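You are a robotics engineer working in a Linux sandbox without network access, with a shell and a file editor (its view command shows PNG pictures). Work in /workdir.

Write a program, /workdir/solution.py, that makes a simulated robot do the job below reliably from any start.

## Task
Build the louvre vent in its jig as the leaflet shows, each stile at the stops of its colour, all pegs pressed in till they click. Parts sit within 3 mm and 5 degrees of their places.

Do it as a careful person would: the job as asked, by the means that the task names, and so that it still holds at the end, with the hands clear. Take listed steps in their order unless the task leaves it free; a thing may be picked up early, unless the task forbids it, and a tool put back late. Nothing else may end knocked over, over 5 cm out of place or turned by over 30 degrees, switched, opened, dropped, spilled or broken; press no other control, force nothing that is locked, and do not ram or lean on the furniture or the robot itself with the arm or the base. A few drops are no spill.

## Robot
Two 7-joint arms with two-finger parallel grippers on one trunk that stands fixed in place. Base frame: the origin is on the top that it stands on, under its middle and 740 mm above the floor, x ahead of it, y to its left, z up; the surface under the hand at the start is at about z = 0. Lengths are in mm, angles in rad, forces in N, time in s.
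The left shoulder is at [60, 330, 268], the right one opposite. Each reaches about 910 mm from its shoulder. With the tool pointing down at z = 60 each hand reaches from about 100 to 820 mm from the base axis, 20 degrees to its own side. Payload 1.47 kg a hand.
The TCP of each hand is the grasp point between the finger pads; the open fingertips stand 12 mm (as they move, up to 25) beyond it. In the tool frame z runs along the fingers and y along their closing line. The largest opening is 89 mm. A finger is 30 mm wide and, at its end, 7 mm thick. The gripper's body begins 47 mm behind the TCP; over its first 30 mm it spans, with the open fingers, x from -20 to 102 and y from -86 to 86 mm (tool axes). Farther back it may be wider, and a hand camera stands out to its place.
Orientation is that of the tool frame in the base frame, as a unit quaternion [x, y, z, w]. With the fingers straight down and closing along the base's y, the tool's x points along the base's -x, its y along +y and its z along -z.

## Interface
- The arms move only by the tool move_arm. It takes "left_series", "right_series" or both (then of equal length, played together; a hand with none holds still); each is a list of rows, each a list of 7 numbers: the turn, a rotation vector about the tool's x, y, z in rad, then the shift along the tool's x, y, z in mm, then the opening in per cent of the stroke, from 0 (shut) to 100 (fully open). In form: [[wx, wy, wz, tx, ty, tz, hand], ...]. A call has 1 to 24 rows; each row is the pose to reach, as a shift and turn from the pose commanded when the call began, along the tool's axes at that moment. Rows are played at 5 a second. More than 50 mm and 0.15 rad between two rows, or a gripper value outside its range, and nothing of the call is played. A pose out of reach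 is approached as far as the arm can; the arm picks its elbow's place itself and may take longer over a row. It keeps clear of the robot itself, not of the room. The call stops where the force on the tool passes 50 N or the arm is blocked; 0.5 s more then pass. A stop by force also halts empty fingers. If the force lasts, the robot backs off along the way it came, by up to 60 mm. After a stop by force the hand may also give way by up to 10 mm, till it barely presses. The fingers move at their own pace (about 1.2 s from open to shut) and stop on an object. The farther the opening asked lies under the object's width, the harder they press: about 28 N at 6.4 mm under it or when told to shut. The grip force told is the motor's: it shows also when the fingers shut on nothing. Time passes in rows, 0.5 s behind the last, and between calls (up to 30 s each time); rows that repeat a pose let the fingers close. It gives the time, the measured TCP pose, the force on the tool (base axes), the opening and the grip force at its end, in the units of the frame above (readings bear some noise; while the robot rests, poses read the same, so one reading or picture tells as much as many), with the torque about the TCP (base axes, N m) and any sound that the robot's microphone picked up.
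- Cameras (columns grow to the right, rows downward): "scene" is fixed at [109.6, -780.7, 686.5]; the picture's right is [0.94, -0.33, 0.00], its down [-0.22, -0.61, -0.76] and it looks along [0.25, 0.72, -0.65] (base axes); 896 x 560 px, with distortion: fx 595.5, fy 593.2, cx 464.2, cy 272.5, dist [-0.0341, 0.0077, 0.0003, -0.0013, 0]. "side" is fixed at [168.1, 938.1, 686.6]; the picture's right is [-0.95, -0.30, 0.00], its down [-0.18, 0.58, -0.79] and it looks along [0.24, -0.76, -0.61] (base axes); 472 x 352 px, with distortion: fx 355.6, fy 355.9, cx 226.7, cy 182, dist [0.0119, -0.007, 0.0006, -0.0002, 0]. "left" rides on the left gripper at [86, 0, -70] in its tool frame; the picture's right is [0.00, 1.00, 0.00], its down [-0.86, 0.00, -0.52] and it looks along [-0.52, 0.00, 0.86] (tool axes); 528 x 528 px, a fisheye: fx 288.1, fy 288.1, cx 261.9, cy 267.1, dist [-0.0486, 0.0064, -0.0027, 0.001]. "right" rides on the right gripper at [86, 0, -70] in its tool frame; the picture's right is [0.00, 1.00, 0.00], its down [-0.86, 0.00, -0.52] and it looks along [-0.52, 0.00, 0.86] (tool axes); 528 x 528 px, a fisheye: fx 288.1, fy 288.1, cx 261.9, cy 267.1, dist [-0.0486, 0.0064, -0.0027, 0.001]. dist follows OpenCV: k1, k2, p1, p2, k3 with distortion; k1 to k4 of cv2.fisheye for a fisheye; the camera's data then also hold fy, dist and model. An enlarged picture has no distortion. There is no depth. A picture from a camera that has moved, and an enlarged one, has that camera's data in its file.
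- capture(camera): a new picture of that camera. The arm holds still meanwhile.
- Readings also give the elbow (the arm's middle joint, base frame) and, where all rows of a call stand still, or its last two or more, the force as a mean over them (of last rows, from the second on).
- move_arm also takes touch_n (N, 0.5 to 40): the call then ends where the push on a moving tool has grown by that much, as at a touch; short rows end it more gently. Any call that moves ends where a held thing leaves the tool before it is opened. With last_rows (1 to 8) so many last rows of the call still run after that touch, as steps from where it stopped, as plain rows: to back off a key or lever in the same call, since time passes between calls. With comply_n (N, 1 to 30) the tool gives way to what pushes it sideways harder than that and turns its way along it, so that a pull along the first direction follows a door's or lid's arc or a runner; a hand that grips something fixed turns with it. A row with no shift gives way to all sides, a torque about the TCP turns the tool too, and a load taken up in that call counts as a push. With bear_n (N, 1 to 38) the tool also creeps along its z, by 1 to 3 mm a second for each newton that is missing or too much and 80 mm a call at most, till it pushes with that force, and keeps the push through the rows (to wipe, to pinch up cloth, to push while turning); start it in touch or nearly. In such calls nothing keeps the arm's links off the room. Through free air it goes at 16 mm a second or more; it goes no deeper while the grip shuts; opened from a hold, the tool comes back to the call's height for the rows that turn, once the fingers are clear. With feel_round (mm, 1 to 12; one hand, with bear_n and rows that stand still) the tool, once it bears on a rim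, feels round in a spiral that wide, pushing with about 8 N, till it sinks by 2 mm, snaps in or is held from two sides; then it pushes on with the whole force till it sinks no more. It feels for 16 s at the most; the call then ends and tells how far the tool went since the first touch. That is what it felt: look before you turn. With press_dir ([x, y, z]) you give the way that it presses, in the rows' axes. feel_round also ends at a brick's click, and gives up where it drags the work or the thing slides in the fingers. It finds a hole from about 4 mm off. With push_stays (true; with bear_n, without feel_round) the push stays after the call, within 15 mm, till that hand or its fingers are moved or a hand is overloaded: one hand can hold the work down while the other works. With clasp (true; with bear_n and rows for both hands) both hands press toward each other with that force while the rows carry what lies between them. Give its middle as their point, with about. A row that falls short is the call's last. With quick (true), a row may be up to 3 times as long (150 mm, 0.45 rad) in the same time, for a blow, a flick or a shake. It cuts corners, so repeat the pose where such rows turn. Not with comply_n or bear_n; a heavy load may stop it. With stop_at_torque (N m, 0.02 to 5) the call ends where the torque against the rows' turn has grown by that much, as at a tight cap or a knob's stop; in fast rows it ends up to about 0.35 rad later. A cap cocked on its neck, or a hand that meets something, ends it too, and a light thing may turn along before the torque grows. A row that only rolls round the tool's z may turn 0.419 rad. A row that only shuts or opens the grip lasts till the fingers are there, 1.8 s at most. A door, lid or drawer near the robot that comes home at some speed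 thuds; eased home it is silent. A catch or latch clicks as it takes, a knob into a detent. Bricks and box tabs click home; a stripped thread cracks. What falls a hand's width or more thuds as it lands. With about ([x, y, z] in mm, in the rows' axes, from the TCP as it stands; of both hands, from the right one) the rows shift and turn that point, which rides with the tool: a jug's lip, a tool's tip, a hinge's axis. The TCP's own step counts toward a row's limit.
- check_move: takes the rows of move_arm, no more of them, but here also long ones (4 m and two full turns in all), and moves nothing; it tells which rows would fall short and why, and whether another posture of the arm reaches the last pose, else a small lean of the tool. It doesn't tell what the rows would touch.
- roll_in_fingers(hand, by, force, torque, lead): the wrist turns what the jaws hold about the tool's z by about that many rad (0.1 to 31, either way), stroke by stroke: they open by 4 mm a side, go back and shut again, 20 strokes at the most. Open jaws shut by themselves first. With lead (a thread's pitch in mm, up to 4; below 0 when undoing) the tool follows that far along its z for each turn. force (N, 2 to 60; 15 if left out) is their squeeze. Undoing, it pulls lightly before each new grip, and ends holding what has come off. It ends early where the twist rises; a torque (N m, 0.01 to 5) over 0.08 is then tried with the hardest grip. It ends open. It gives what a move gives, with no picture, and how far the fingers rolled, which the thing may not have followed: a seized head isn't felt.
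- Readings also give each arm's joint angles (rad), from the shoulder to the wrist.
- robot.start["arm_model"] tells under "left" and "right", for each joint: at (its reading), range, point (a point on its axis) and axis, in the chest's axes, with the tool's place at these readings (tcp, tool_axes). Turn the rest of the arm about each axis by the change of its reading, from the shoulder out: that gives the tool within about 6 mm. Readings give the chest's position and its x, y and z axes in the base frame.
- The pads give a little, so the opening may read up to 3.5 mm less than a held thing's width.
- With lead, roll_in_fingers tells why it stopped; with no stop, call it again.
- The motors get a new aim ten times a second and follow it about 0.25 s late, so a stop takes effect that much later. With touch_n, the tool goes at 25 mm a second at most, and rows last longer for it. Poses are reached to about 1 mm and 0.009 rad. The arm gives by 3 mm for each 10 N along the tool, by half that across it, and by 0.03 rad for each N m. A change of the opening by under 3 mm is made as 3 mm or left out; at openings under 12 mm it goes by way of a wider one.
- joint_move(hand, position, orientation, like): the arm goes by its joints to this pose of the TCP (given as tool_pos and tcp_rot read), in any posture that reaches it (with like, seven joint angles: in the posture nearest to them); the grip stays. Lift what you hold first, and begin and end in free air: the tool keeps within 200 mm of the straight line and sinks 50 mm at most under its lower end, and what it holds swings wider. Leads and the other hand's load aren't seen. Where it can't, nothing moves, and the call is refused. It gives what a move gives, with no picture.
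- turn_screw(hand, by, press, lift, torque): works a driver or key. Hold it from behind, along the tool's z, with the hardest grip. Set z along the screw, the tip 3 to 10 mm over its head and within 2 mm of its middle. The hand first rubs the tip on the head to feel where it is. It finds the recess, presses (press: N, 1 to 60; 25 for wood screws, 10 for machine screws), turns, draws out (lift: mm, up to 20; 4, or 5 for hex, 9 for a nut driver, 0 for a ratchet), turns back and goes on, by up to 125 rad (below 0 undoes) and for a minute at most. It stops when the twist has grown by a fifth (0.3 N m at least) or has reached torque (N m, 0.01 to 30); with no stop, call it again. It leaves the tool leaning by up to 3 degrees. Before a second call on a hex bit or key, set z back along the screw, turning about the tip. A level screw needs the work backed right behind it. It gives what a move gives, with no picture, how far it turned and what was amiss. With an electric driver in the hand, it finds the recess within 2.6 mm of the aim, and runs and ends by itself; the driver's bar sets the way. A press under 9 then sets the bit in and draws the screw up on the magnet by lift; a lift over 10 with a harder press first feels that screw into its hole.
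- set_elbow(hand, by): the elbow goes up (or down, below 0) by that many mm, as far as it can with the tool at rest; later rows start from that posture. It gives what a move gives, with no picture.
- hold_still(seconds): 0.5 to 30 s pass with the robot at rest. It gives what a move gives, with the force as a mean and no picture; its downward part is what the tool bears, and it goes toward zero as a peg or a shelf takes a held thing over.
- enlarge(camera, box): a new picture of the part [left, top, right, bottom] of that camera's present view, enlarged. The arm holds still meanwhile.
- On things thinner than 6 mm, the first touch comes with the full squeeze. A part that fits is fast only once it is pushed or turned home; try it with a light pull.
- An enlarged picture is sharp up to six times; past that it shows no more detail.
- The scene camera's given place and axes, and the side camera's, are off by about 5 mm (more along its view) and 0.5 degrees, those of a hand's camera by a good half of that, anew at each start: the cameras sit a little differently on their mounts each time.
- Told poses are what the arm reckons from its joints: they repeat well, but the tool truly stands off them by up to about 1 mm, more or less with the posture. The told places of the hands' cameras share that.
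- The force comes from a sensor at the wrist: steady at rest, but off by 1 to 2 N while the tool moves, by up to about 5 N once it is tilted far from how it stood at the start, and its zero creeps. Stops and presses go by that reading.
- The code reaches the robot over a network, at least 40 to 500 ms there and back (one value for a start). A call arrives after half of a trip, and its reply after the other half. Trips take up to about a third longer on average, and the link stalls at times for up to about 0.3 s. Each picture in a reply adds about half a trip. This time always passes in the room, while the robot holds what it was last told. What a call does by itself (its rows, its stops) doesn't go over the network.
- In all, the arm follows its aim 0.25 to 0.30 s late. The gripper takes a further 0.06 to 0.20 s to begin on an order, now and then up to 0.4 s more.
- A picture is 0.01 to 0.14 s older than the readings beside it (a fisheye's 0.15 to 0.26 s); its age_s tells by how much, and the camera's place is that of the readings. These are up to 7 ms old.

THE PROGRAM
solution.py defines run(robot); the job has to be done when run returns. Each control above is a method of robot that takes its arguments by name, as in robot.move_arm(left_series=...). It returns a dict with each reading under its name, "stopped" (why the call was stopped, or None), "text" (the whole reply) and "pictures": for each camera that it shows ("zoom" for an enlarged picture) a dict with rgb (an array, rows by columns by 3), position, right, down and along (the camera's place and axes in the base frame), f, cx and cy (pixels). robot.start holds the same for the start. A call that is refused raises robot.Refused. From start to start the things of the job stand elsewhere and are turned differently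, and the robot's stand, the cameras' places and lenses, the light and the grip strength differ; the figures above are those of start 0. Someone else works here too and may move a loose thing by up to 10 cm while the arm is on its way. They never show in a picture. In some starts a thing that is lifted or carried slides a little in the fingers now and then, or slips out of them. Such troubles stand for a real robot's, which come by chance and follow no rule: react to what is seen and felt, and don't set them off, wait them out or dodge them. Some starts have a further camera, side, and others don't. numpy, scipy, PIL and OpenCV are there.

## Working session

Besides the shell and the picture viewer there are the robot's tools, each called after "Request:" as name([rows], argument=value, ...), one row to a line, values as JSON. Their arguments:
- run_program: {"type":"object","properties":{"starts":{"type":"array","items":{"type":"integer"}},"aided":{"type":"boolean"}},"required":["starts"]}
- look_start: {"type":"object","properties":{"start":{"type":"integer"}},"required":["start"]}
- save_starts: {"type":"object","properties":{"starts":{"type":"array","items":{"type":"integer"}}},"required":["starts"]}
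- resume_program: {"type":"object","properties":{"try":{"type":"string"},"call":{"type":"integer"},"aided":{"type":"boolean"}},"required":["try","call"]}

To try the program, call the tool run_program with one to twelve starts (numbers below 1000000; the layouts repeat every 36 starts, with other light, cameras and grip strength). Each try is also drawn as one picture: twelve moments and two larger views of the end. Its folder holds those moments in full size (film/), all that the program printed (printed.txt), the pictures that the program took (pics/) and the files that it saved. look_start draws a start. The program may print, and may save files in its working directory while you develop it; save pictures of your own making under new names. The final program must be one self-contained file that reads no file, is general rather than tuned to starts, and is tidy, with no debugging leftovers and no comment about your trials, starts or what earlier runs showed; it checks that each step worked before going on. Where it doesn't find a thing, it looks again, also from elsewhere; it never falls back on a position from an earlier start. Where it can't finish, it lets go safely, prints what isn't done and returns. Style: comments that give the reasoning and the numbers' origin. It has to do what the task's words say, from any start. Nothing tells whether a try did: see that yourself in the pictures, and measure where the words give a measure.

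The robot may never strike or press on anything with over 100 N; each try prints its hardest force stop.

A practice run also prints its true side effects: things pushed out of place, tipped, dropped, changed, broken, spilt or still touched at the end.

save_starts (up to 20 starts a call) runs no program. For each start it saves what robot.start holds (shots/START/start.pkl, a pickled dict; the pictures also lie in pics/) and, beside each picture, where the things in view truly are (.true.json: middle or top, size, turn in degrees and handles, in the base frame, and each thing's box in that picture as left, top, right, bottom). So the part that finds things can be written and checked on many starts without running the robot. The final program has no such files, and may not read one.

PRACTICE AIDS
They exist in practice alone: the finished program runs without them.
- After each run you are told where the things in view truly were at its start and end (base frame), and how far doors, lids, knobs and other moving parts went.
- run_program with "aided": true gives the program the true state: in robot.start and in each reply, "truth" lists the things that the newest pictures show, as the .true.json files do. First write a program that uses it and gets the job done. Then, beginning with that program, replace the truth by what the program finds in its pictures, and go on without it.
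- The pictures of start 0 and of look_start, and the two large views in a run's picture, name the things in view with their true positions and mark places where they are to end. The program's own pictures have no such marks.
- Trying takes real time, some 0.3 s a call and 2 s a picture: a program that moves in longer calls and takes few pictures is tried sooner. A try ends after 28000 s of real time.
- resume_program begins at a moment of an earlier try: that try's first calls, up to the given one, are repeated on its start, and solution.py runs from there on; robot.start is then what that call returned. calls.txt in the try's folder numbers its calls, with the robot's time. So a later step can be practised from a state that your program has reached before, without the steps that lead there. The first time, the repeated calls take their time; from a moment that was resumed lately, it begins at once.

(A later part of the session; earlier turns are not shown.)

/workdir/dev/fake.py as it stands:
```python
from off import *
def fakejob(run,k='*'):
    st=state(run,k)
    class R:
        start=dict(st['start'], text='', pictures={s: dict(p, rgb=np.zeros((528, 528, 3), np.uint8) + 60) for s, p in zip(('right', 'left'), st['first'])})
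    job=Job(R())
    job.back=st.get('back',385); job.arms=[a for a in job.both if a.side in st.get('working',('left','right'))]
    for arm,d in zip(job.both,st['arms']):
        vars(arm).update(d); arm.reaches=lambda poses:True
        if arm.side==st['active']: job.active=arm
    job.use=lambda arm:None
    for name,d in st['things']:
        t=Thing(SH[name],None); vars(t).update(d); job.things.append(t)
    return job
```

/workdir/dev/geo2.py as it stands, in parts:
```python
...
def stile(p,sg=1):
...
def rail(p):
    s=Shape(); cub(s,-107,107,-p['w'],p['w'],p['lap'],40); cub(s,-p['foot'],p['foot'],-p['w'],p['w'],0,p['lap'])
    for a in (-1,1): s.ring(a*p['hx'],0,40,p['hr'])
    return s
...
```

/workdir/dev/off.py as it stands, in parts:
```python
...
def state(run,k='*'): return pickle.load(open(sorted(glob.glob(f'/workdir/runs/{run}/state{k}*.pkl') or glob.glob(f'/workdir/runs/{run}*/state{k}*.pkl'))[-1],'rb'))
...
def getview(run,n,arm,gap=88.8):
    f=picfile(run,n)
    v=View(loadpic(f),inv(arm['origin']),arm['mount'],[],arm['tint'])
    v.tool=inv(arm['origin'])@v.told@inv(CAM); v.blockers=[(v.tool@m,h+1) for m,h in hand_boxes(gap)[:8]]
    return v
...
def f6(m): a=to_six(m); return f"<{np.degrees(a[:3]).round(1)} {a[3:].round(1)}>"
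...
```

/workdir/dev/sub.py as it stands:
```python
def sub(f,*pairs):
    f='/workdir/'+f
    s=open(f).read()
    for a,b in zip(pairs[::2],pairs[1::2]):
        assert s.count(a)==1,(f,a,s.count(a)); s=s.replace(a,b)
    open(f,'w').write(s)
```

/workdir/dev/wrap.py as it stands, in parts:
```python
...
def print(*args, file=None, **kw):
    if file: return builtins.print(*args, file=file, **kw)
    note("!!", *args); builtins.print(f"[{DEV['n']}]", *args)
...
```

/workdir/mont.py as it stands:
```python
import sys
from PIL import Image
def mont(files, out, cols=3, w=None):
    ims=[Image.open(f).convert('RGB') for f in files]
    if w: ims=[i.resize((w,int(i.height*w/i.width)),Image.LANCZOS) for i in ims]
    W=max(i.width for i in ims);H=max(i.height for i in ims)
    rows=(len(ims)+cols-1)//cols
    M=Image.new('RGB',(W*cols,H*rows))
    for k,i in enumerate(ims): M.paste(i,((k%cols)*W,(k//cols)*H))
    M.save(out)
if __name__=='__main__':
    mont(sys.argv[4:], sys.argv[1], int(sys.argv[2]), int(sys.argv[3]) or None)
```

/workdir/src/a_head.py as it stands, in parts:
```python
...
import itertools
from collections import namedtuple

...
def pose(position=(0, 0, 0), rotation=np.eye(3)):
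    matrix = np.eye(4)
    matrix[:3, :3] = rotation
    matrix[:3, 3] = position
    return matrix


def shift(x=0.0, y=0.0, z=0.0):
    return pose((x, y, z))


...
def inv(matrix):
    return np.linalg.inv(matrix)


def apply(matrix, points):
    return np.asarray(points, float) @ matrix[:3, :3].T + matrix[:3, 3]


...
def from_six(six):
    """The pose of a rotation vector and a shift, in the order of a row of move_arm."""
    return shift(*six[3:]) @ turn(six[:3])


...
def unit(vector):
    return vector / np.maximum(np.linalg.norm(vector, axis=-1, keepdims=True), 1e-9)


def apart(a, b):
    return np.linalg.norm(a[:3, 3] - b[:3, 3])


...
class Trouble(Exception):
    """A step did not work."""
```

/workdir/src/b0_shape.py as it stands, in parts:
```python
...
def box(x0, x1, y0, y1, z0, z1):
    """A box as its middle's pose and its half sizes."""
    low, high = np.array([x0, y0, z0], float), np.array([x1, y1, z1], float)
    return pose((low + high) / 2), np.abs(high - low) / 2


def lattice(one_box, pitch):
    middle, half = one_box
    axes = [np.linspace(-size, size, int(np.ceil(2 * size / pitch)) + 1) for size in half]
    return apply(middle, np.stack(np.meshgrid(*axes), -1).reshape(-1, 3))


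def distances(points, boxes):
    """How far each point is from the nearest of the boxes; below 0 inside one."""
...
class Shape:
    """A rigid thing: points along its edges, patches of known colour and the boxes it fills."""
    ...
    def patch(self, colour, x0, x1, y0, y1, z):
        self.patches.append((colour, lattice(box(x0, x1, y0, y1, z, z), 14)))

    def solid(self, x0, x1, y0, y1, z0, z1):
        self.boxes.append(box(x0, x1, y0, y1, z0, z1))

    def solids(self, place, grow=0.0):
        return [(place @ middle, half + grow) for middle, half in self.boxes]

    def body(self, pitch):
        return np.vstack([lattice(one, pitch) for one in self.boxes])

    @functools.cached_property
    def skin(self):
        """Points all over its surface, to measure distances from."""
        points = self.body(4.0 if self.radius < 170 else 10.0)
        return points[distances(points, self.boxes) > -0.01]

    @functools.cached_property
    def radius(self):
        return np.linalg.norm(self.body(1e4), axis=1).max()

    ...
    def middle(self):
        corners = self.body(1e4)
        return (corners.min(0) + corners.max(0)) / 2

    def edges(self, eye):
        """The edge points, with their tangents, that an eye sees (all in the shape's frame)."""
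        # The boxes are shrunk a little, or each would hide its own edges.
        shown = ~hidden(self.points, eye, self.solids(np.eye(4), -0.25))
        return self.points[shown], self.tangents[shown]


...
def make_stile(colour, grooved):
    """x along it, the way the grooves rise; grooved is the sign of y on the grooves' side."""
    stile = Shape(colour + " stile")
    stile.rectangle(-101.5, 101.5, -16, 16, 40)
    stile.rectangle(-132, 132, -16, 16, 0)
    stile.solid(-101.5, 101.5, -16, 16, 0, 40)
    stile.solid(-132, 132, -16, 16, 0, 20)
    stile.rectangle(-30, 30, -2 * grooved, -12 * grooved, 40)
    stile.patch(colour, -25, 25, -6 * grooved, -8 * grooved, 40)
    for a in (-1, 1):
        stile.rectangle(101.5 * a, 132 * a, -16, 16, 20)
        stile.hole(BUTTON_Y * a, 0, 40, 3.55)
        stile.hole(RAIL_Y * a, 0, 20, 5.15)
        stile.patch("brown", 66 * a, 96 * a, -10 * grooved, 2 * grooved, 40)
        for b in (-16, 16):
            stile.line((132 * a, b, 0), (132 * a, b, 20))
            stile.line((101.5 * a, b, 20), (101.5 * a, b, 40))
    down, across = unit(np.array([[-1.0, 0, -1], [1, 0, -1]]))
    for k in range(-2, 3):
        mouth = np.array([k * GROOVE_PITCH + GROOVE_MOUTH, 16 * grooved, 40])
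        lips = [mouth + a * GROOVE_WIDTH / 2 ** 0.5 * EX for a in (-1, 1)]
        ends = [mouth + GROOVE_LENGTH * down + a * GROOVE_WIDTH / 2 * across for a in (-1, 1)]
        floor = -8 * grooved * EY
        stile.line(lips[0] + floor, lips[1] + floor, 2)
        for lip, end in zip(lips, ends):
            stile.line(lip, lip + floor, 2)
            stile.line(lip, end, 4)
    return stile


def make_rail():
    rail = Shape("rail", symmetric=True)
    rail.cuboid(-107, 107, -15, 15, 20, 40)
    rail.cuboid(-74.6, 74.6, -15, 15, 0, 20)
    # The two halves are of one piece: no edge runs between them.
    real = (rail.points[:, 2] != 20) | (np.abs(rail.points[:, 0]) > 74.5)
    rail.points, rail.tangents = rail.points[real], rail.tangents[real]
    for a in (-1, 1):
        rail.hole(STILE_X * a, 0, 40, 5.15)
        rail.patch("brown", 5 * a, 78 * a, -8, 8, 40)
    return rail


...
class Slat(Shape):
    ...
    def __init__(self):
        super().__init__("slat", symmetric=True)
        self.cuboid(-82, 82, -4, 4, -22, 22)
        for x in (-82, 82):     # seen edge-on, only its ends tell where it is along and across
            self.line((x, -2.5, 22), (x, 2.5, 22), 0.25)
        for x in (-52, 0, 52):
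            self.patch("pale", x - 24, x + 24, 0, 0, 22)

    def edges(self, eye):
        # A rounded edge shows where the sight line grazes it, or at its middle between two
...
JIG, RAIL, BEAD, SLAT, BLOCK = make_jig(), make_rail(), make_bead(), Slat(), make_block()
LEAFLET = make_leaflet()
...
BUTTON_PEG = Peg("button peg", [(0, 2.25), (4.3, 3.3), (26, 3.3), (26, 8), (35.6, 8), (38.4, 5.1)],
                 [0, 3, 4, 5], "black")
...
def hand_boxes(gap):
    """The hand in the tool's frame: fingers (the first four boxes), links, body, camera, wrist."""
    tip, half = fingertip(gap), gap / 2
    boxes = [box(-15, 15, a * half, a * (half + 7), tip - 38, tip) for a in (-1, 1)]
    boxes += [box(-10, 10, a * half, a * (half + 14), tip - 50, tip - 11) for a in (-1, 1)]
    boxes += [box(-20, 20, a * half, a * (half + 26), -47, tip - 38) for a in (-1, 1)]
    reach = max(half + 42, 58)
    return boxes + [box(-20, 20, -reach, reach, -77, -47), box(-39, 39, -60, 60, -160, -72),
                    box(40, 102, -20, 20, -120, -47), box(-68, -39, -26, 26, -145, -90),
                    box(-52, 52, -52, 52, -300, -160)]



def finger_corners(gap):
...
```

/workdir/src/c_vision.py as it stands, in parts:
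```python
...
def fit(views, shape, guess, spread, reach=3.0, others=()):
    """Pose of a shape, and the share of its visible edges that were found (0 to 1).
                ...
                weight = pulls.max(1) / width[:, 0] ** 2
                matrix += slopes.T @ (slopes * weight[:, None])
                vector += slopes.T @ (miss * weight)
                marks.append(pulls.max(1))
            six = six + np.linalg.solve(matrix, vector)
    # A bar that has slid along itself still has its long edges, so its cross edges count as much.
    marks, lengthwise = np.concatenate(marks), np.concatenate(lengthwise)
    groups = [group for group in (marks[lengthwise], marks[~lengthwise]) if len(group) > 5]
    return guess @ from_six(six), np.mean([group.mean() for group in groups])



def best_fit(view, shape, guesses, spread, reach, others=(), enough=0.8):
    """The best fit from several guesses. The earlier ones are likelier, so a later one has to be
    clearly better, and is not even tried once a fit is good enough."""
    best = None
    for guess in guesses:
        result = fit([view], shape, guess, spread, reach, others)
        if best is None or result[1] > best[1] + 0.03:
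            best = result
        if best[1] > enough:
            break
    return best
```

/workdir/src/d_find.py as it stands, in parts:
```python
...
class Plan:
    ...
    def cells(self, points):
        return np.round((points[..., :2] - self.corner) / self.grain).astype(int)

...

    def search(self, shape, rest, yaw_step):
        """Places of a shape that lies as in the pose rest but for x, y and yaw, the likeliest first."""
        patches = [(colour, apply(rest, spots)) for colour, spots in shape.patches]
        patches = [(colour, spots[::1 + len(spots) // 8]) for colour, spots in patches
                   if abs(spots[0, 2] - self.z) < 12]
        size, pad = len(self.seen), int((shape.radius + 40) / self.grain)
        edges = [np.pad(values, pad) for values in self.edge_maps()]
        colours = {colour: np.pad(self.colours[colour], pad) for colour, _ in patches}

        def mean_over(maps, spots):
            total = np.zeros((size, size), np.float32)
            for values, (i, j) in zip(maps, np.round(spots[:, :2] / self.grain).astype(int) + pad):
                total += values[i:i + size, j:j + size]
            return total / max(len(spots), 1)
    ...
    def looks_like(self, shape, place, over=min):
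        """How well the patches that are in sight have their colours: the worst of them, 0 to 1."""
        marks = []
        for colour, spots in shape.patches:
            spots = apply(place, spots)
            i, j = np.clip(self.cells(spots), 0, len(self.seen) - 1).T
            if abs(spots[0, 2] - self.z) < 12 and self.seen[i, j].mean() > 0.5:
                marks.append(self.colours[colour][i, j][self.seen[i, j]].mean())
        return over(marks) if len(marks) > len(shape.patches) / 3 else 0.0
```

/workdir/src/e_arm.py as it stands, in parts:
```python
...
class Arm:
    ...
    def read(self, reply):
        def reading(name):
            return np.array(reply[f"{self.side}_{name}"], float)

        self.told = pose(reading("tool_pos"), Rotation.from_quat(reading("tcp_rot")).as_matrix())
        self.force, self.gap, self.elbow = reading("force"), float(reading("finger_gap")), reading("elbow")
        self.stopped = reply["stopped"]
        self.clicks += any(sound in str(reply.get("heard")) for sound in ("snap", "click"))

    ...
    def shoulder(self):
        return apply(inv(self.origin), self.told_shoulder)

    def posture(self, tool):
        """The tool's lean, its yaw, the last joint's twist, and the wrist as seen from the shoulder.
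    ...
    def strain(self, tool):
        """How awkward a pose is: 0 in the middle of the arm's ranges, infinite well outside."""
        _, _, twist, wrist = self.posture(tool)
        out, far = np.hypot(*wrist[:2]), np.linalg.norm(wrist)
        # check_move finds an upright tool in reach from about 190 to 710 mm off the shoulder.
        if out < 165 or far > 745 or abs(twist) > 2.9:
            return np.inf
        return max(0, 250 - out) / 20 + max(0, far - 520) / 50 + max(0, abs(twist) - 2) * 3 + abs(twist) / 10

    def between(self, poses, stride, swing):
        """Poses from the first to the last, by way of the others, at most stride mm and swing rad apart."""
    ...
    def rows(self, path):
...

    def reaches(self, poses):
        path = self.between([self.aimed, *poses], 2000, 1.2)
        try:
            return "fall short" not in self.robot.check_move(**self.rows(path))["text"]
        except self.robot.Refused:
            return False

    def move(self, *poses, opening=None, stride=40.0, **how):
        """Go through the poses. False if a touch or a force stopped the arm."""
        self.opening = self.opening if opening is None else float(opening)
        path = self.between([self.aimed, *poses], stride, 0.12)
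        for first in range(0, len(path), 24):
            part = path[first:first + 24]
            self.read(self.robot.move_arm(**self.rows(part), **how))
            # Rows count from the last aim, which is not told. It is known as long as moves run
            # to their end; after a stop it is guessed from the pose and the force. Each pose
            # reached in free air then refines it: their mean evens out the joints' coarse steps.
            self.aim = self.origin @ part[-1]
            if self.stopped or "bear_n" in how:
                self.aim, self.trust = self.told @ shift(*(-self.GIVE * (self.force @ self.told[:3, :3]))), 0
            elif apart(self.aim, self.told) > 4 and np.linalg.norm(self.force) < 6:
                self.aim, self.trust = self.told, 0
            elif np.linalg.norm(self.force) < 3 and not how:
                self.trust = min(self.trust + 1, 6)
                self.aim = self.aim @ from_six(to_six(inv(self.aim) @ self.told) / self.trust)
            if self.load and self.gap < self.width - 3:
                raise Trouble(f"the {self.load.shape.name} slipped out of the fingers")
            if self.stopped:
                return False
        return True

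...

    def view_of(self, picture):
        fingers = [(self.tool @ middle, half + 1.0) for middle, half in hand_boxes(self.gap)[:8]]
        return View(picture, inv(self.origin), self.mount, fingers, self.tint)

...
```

View /workdir/runs/016_start19/film.png

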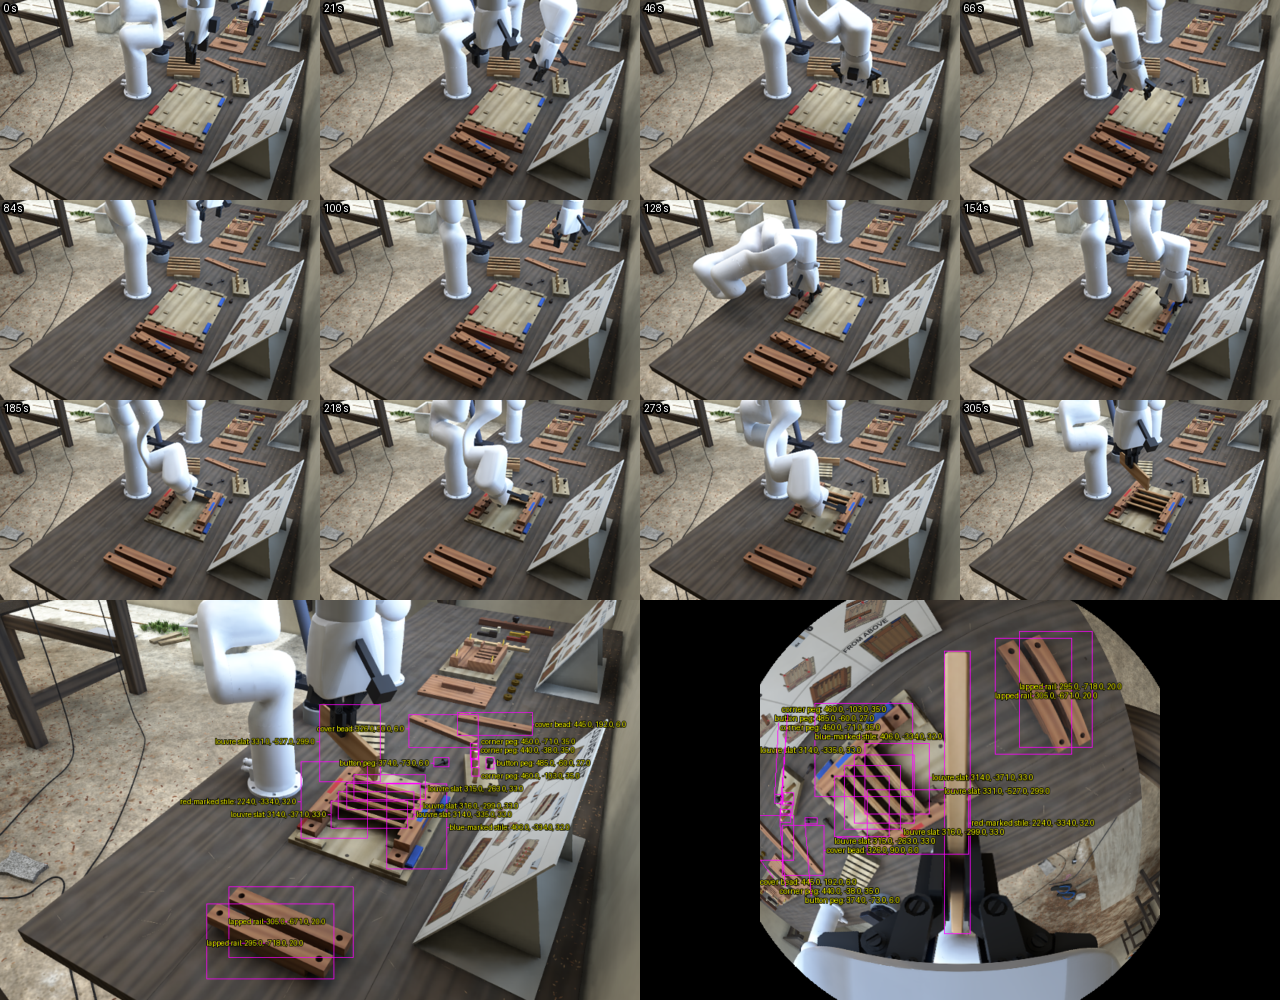

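```bash
cd /workdir/runs/016_start11 && python3 /workdir/mont.py /tmp/m.png 4 450 o0063_close.jpg o0485_take.jpg o0491_close.jpg o0525_take.jpg o0586_take.jpg o0588_take.jpg o0151_held.jpg o0156_held.jpg; sed -n '483,486p;523,529p;586,598p' log.txt | cut -c1-200; cd /workdir; python3 - <<'E'
import sys; sys.path.insert(0,'dev')
from fake import *
j=fakejob('016_start11','20')
for t in j.things:
    if t.shape in (BUTTON_PEG,LEAFLET,BLOCK): print(t.shape.name,f6(t.place), t.middle.round(1))
print(f6(j.both[0].origin))
E
```

```text
483 check_move right {'right_series': 2} 0.2s every row is in reach
484 move_arm right {'right_series': 24} 3.0s 734.4 [ 444.7 -176.3   88.1] [-0.2 -0.7  0.4] 25.5 [ 1.07 -0.06 -0.7   2.65  1.48  0.28 -1.99] None
485 enlarge None {'camera': 'right', 'box': [207, 204, 314, 311]} 0.5s
486 move_arm right {'right_series': 4, 'touch_n': 6} 4.1s 739.5 [ 467.5 -146.    34.7] [-0.1 -0.7  1.2] 25.5 [ 1.06  0.27 -0.65  2.49  1.88  0.45 -2.27] stopped in row 4 (right hand): the force on the
523 check_move right {'right_series': 3} 0.2s every row is in reach
524 move_arm right {'right_series': 11} 1.6s 802.5 [ 406.8 -124.6   82.5] [-0.3 -1.1  0.3] 25.5 [ 1.58 -0.12 -1.08  2.67  2.    0.26 -2.46] None
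525 enlarge None {'camera': 'right', 'box': [207, 208, 313, 314]} 0.5s
526 move_arm right {'right_series': 4, 'touch_n': 6} 2.9s 807.7 [434.4 -85.3  29.2] [-0.3 -0.9  1.4] 25.5 [ 1.53  0.41 -1.    2.55  2.16  0.68 -2.33] None
527 enlarge None {'camera': 'right', 'box': [190, 267, 328, 405]} 0.6s
528 move_arm right {'right_series': 1} 1.5s 809.2 [434.1 -85.1  29. ] [ 1.1 -1.7  2.9] 15.7 [ 1.54  0.41 -1.    2.55  2.17  0.68 -2.34] None {'left_mean force': [0.0, 0.1, -0.55], 'right_mean force': 
529 move_arm right {'right_series': 3} 1.5s 810.4 [433.5 -85.   63.5] [-0.1 -0.8  0.2] 15.7 [ 1.6   0.23 -1.06  2.56  2.04  0.53 -2.29] None
586 enlarge None {'camera': 'right', 'box': [204, 190, 318, 304]} 0.5s
587 move_arm right {'right_series': 4, 'touch_n': 6} 2.9s 903.8 [ 471.7 -142.2   25.9] [-0.1 -0.5 -0.1] 25.5 [-2.2  -0.36  2.65  2.29  0.33  0.57 -0.76] None
588 enlarge None {'camera': 'right', 'box': [184, 246, 332, 395]} 0.6s
589 move_arm right {'right_series': 1} 1.2s 905.3 [ 471.5 -142.3   25.7] [-0.1 -0.4 -0.1] 15.7 [-2.2  -0.36  2.65  2.29  0.33  0.57 -0.76] None {'left_mean force': [0.19, 0.07, -0.41], 'right_mean for
590 move_arm right {'right_series': 3} 1.2s 906.5 [ 471.5 -142.2   60.9] [ 0.  -0.4 -0.3] 15.7 [-2.15 -0.27  2.57  2.29  0.25  0.65 -0.7 ] None
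591 check_move right {'right_series': 2} 0.2s every row is in reach
592 move_arm right {'right_series': 10} 2.6s 909.3 [348.7 -24.   60.9] [ 0.  -0.4 -0.1] 15.7 [-1.75 -0.17  2.57  2.41  0.16  0.6  -0.25] None
593 move_arm right {'right_series': 8, 'touch_n': 4} 2.2s 911.8 [349.3 -24.   25.6] [ 0.  -0.1  0.3] 15.7 [-1.77 -0.28  2.61  2.42  0.29  0.51 -0.35] stopped in row 8 (right hand): the force on the to
594 move_arm right {'right_series': 1} 0.8s 912.9 [349.2 -24.   25.5] [ 0.  -0.4 -0.1] 22.3 [-1.76 -0.28  2.61  2.42  0.28  0.51 -0.33] None {'left_mean force': [0.23, 0.07, -0.42], 'right_mean force'
595 move_arm right {'right_series': 3} 0.6s 914.1 [349.  -23.3  50.1] [ 0.  -0.4 -0.2] 22.3 [-1.72 -0.21  2.55  2.42  0.2   0.57 -0.27] None
596 check_move right {'right_series': 2} 0.2s every row is in reach
597 check_move right {'right_series': 2} 0.2s every row is in reach
598 move_arm right {'right_series': 14} 2.5s 918.6 [314.4 -71.9  75.6] [-0.3 -0.8 -0.1] 26.4 [-0.17 -0.34  1.07  2.89  2.62  0.52 -2.5 ] None
leaflet <[-0.   0.   1.4] [169.8 -72.1  -0. ]> [264.8 -69.8 126.5]
peg block <[ 0.7  0.9 92.3] [242.7 229.7   0.4]> [242.8 229.7  10.4]
button peg <[ 110.     7.8 -134.1] [151.9 348.5   3. ]> [133.2 345.8   6.8]
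button peg <[  83.7   43.4 -102. ] [171.6 218.    2.6]> [160.6 202.6   6.3]
button peg <[ 82.7  43.8 -98.3] [134.8 278.4   1.8]> [124.6 262.6   5.4]
button peg <[  96.2   29.  -118.5] [ 61.7 287.8   2. ]> [ 45.9 277.6   5.9]
<[-0.   0.1 -0.1] [ 315.7 -334.    -0.2]>
```

View /tmp/m.png

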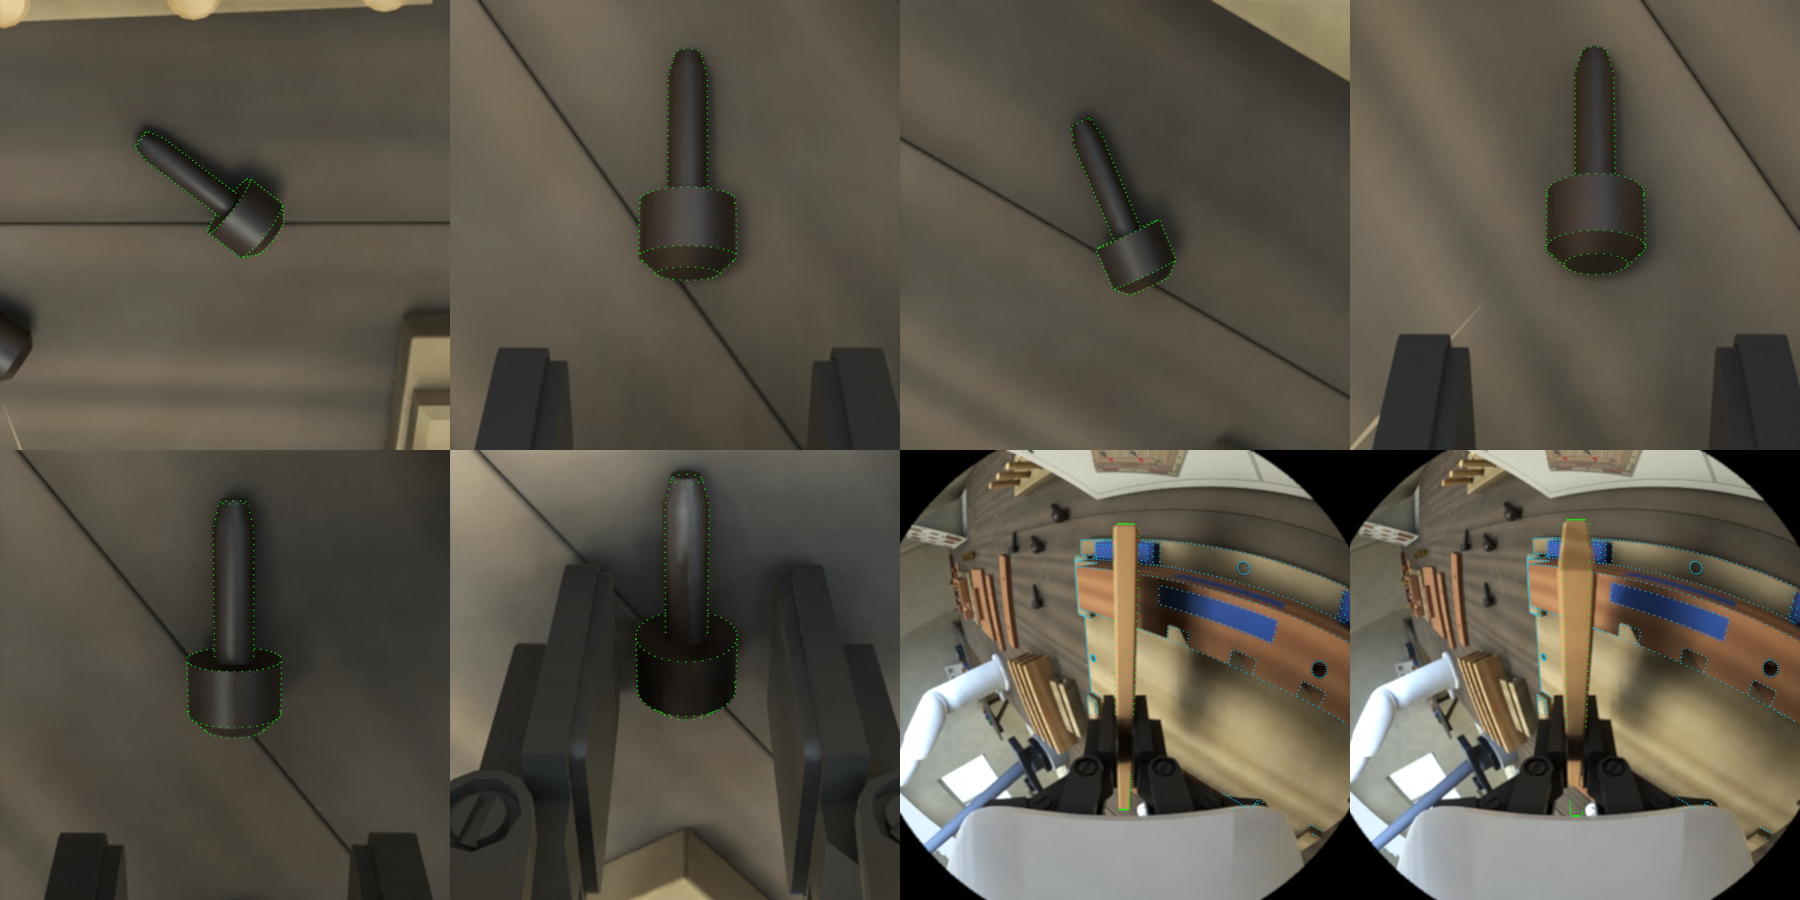

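```bash
cd /workdir; python3 - <<'E'
import sys; sys.path.insert(0,'dev')
from fake import *
j=fakejob('016_start11','20')
arm=j.both[0]
v=getview('016_start11',485,state('016_start11','20')['arms'][0],25.5)
tool=v.tool@shift(z=70)
print(f6(tool), apply(arm.origin,tool[:3,3]))
tool=pose(apply(inv(arm.origin),[467.5,-146,34.7]),tool[:3,:3])
for k,b in enumerate(hand_boxes(25.5)):
    r=[(round(distances(apply(inv(tool)@t.place,t.shape.skin),[b]).min(),1),t.shape.name) for t in j.things]
    print(k,sorted(r)[:2], 'low',apply(tool,lattice(b,1e4))[:,2].min().round(1))
E
```

```text
<[-140.9  -73.   -43.7] [152.9 191.6  30.7]> [ 469.   -142.68   30.28]
0 [(np.float64(4.9), 'button peg'), (np.float64(37.0), 'jig')] low 6.0
1 [(np.float64(6.8), 'button peg'), (np.float64(25.5), 'peg block')] low 6.1
2 [(np.float64(5.2), 'button peg'), (np.float64(35.5), 'button peg')] low 17.9
3 [(np.float64(7.0), 'button peg'), (np.float64(27.5), 'peg block')] low 18.0
4 [(np.float64(28.5), 'button peg'), (np.float64(31.8), 'rail')] low 34.5
5 [(np.float64(16.0), 'leaflet'), (np.float64(29.0), 'button peg')] low 34.7
6 [(np.float64(19.8), 'leaflet'), (np.float64(29.8), 'rail')] low 62.4
7 [(np.float64(13.3), 'corner peg'), (np.float64(21.4), 'rail')] low 72.3
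8 [(np.float64(60.7), 'leaflet'), (np.float64(80.1), 'button peg')] low 96.4
9 [(np.float64(5.9), 'corner peg'), (np.float64(6.6), 'cover bead')] low 70.9
10 [(np.float64(73.4), 'cover bead'), (np.float64(76.5), 'corner peg')] low 137.7
```

```bash
cd /workdir; python3 - <<'E'
import sys; sys.path.insert(0,'dev')
from fake import *
from PIL import Image
j=fakejob('016_start11','20')
arm=j.both[0]
v=getview('016_start11',485,state('016_start11','20')['arms'][0],25.5)
tool=v.tool@shift(z=70)
tool=pose(apply(inv(arm.origin),[467.5,-146,34.7]),tool[:3,:3])
for t in j.things:
    p=apply(inv(tool)@t.place,t.shape.skin); d=distances(p,hand_boxes(25.5)[6:])
    if d.min()<22: print(t.shape.name,[ (p[k].round(0).tolist(),d[k].round(1)) for k in np.argsort(d)[:4]])
E
ls runs/016_start11/film; python3 - <<'E'
from PIL import Image
im=Image.open('/workdir/start0/pics/000_side.png'); print(im.size)
im=Image.open('/workdir/start0/pics/000_scene.png'); print(im.size)
E
ls dev | head -80; grep -l "hand_boxes" dev/*.py
```

```text
leaflet [([11.0, 72.0, -33.0], np.float64(19.8)), ([18.0, 76.0, -38.0], np.float64(19.9)), ([-3.0, 74.0, -32.0], np.float64(21.8)), ([3.0, 68.0, -28.0], np.float64(21.8))]
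blue stile [([-77.0, 1.0, -75.0], np.float64(18.0)), ([-78.0, 7.0, -75.0], np.float64(18.0)), ([-79.0, -2.0, -76.0], np.float64(18.0)), ([-79.0, 12.0, -76.0], np.float64(18.1))]
rail [([-80.0, -22.0, -74.0], np.float64(20.0)), ([-79.0, -27.0, -73.0], np.float64(20.0)), ([-79.0, -8.0, -73.0], np.float64(20.0)), ([-80.0, -2.0, -74.0], np.float64(20.0))]
cover bead [([-72.0, 2.0, -85.0], np.float64(6.6)), ([-72.0, 16.0, -84.0], np.float64(6.7)), ([-71.0, 11.0, -84.0], np.float64(6.7)), ([-73.0, 7.0, -85.0], np.float64(6.7))]
corner peg [([-62.0, -9.0, -84.0], np.float64(5.9)), ([-63.0, -9.0, -83.0], np.float64(6.7)), ([-63.0, -9.0, -83.0], np.float64(6.7)), ([-61.0, -7.0, -83.0], np.float64(6.8))]
00_0s.png
01_40s.png
02_80s.png
03_114s.png
04_160s.png
05_227s.png
06_350s.png
07_489s.png
08_640s.png
09_756s.png
10_891s.png
11_1006s.png
(472, 352)
(896, 560)
base.py
col.py
cv.py
fake.py
geo.py
geo2.py
he0.pkl
lib.py
m1.py
m2.py
m3.py
maps.py
off.py
sub.py
t_find.py
t_find2.py
t_find3.py
wrap.py
x1.py
x2.py
x3.py
x4.py
x5.py
x6.py
x7.py
y1.py
y2.py
y3.py
y4.py
dev/off.py
dev/t_find.py
dev/t_find2.py
dev/t_find3.py
```

```bash
cd /workdir && cp -r src src_016 && python3 - <<'E'
import sys; sys.path.insert(0,'dev')
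from sub import sub
sub('src/a_head.py',
'from collections import namedtuple','from collections import Counter, namedtuple',
'''    """A step did not work."""
''','''    """A step did not work."""


class Gone(Trouble):
    """A thing was moved, or it fell. That is no fault of the arm or the grip that was chosen."""
''')
sub('src/b0_shape.py',
'''    def solid(self, x0, x1, y0, y1, z0, z1):
''','''    def flanks(self, colour, x, y, z0, z1):
        """Patches on both long sides. They show when the thing has fallen over."""
        self.patches += [(colour, lattice(box(-x, x, side, side, z0, z1), 14)) for side in (-y, y)]

    def solid(self, x0, x1, y0, y1, z0, z1):
''',
'''    @functools.cached_property
    def skin(self):''','''    def lowest(self, place):
        return apply(place, self.body(1e4))[:, 2].min()

    @functools.cached_property
    def skin(self):''',
'''    def edges(self, eye):
        outline = Shape(self.name)
''','''    def lowest(self, place):
        return place[2, 3] + (self.profile @ (place[2, 2], -np.hypot(*place[2, :2]))).min()

    def edges(self, eye):
        outline = Shape(self.name)
''',
'''    stile.patch(colour, -25, 25, -6 * grooved, -8 * grooved, 40)
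''','''    stile.patch(colour, -25, 25, -6 * grooved, -8 * grooved, 40)
    stile.flanks("brown", 110, 16, 4, 14)
''',
'''    rail.points, rail.tangents = rail.points[real], rail.tangents[real]
''','''    rail.points, rail.tangents = rail.points[real], rail.tangents[real]
    rail.flanks("brown", 68, 15, 6, 26)
''',
'''            self.patch("pale", x - 24, x + 24, 0, 0, 22)
''','''            self.patch("pale", x - 24, x + 24, 0, 0, 22)
        self.flanks("pale", 74, 4, -15, 9)
''',
'''    reach = max(half + 42, 58)
    return boxes + [box(-20, 20, -reach, reach, -77, -47), box(-39, 39, -60, 60, -160, -72),
                    box(40, 102, -20, 20, -120, -47), box(-68, -39, -26, 26, -145, -90),
                    box(-52, 52, -52, 52, -300, -160)]


''','''    reach = max(half + 42, 58)
    return boxes + [box(-22, 22, -reach, reach, -77, -46), box(-42, 42, -62, 62, -160, -68),
                    box(38, 104, -23, 23, -122, -45), box(-72, -39, -30, 30, -150, -78),
                    box(-55, 55, -55, 55, -300, -160)]

''')
sub('src/c_vision.py',
'''    return guess @ from_six(six), np.mean([group.mean() for group in groups])



def best_fit(view, shape,''','''    return guess @ from_six(six), np.mean([group.mean() for group in groups])


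def best_fit(views, shape,''',
'result = fit([view], shape, guess, spread, reach, others)','result = fit(views, shape, guess, spread, reach, others)')
sub('src/d_find.py',
'''    def search(self, shape, rest, yaw_step):
        """Places of a shape that lies as in the pose rest but for x, y and yaw, the likeliest first."""
        patches = [(colour, apply(rest, spots)) for colour, spots in shape.patches]
        patches = [(colour, spots[::1 + len(spots) // 8]) for colour, spots in patches
                   if abs(spots[0, 2] - self.z) < 12]
''','''    def patches(self, shape, place):
        """The shape's patches that lie near this level."""
        patches = [(colour, apply(place, spots)) for colour, spots in shape.patches]
        return [(colour, spots) for colour, spots in patches if abs(spots[:, 2].mean() - self.z) < 12]

    def search(self, shape, rest, yaw_step):
        """Places of a shape that lies as in the pose rest but for x, y and yaw, the likeliest first."""
        patches = [(colour, spots[::1 + len(spots) // 8]) for colour, spots in self.patches(shape, rest)]
''',
'''        marks = []
        for colour, spots in shape.patches:
            spots = apply(place, spots)
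            i, j = np.clip(self.cells(spots), 0, len(self.seen) - 1).T
            if abs(spots[0, 2] - self.z) < 12 and self.seen[i, j].mean() > 0.5:
                marks.append(self.colours[colour][i, j][self.seen[i, j]].mean())
        return over(marks) if len(marks) > len(shape.patches) / 3 else 0.0
''','''        patches, marks = self.patches(shape, place), []
        for colour, spots in patches:
            i, j = np.clip(self.cells(spots), 0, len(self.seen) - 1).T
            if self.seen[i, j].mean() > 0.5:
                marks.append(self.colours[colour][i, j][self.seen[i, j]].mean())
        return over(marks) if len(marks) > 0.45 * len(patches) else 0.0
''')
sub('src/e_arm.py',
'''        self.stopped = reply["stopped"]
''','''        self.stopped, self.fell_short = reply["stopped"], "out of reach" in reply["text"]
''',
'''        if out < 165 or far > 745 or abs(twist) > 2.9:
            return np.inf
        return max(0, 250 - out) / 20 + max(0, far - 520) / 50 + max(0, abs(twist) - 2) * 3 + abs(twist) / 10
''','''        if out < 172 or far > 745 or abs(twist) > 2.9:
            return np.inf
        return (max(0, 250 - out) / 30 + max(0, 210 - out) / 10 + max(0, far - 520) / 50
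                + max(0, abs(twist) - 2) * 3 + abs(twist) / 10)
''',
'''    def reaches(self, poses):
        path = self.between([self.aimed, *poses], 2000, 1.2)
        try:
            return "fall short" not in self.robot.check_move(**self.rows(path))["text"]
        except self.robot.Refused:
            return False
''','''    def detour(self, start, end):
        """Half way between two poses, but 380 mm from the shoulder: clear of the arm's own foot."""
        steps = self.between([start, end], 20, 0.1)
        hub = steps[len(steps) // 2]
        out = hub[:2, 3] - self.shoulder[:2]
        return shift(*(380 * unit(out) - out)) @ hub

    def can_follow(self, poses):
        path = self.between([self.aimed, *poses], 2000, 1.2)
        try:
            return "fall short" not in self.robot.check_move(**self.rows(path))["text"]
        except self.robot.Refused:
            return False

    def reaches(self, poses):
        """Whether the arm gets to the first pose, straight or round about, and on through the others."""
        return self.can_follow(poses) or self.can_follow([self.detour(self.aimed, poses[0]), *poses])
''',
'''        """Go through the poses. False if a touch or a force stopped the arm."""''',
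'''        """Go through the poses. False if a touch, a force or the end of its reach stopped the arm."""''',
'''            elif apart(self.aim, self.told) > 4 and np.linalg.norm(self.force) < 6:
                self.aim, self.trust = self.told, 0
''','''            elif self.fell_short or (apart(self.aim, self.told) > 4 and np.linalg.norm(self.force) < 6):
                self.fell_short |= apart(self.aim, self.told) > 8
                self.aim, self.trust = self.told, 0
''',
'''                raise Trouble(f"the {self.load.shape.name} slipped out of the fingers")
            if self.stopped:
''','''                raise Gone(f"the {self.load.shape.name} slipped out of the fingers")
            if self.stopped or self.fell_short:
''',
'''    def view_of(self, picture):''','''    def unwind(self):
        """Bring the joints to the middle of their ranges, with the tool where it is, high up."""
        lean, yaw, twist, wrist = self.posture(self.tool)
        like = [float(np.arctan2(wrist[1], wrist[0])), 0, 0, 2.0, 0, 1.5, float(-twist)]
        self.read(self.robot.joint_move(hand=self.side, position=self.told[:3, 3].tolist(), like=like,
                                        orientation=Rotation.from_matrix(self.told[:3, :3]).as_quat().tolist()))
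        self.aim, self.trust = self.told, 0

    def view_of(self, picture):''')
E
grep -n "q7\|joint" runs/016_start2/log.txt | head -3; awk '$2=="move_arm"' runs/016_start2/log.txt | sed -n '1,12p' | cut -c1-170
```

```text
1 move_arm right {'right_series': 24} 4.0s 7.9 [ 352.9 -416.3  311.5] [-0.1 -0.1  0. ] 89.0 [-0.18 -0.6  -0.08  2.34 -0.04  1.4  -0.57] None
2 move_arm right {'right_series': 8} 2.0s 10.5 [ 320.3 -520.4  329.6] [-0.1  0.2  0. ] 89.0 [-0.47 -0.54 -0.12  2.24 -0.06  1.43  0.03] None
4 move_arm left {'left_series': 24} 3.1s 16.8 [372.4  69.8 215.2] [-0.1  0.1 -0.1] 89.0 [ 1.06 -0.17 -0.21  2.26 -0.34  1.12  0.72] None
5 move_arm left {'left_series': 11} 2.2s 20.0 [359.6   0.9 180.8] [ 0.   0.  -0.2] 89.0 [ 1.07  0.06 -0.07  2.12 -0.41  1.12  2.11] None
8 move_arm left {'left_series': 9} 1.5s 24.3 [394.6 125.2 150. ] [ 0.  -0.4  0.3] 89.0 [ 0.83 -0.1  -0.42  2.39  0.32  0.94  1.11] None
11 move_arm left {'left_series': 16} 2.2s 30.0 [405.  -27.1 172.2] [-0.2  0.  -0.2] 89.0 [ 1.11  0.16 -0.32  2.02  0.06  0.98 -0.04] None
14 move_arm left {'left_series': 6} 1.2s 33.6 [422.1 -43.8 179.6] [-0.2 -0.1 -0.3] 89.0 [ 1.11 -0.   -0.31  2.37 -0.01  0.33  0.01] None
17 move_arm left {'left_series': 17} 2.9s 39.4 [378.2  20.4 180.4] [-0.1 -0.5  0.3] 89.0 [ 0.96  0.07 -0.37  2.12  0.44  1.13 -2.13] None
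20 move_arm left {'left_series': 9} 1.8s 43.6 [253.6 -10.8 149.4] [ 0.1  0.  -0.2] 89.0 [ 1.17 -0.09  0.03  2.39 -0.36  0.96 -1.08] None
22 move_arm left {'left_series': 24} 3.4s 50.5 [312.5 461.1 309.7] [0.  0.  0.2] 89.0 [ 0.21 -0.82 -0.46  2.4  -0.35  1.48  0.17] None
23 move_arm left {'left_series': 3} 1.4s 52.1 [319.8 520.2 329.8] [-0.1  0.   0.2] 89.0 [ 0.15 -0.66 -0.56  2.22 -0.33  1.51  0.32] None
26 move_arm right {'right_series': 24} 3.2s 60.1 [371.2 -50.7 198.5] [0.3 0.3 0.3] 89.0 [ 0.46 -0.04  0.11  2.17  0.35  1.18 -1.79] None
```

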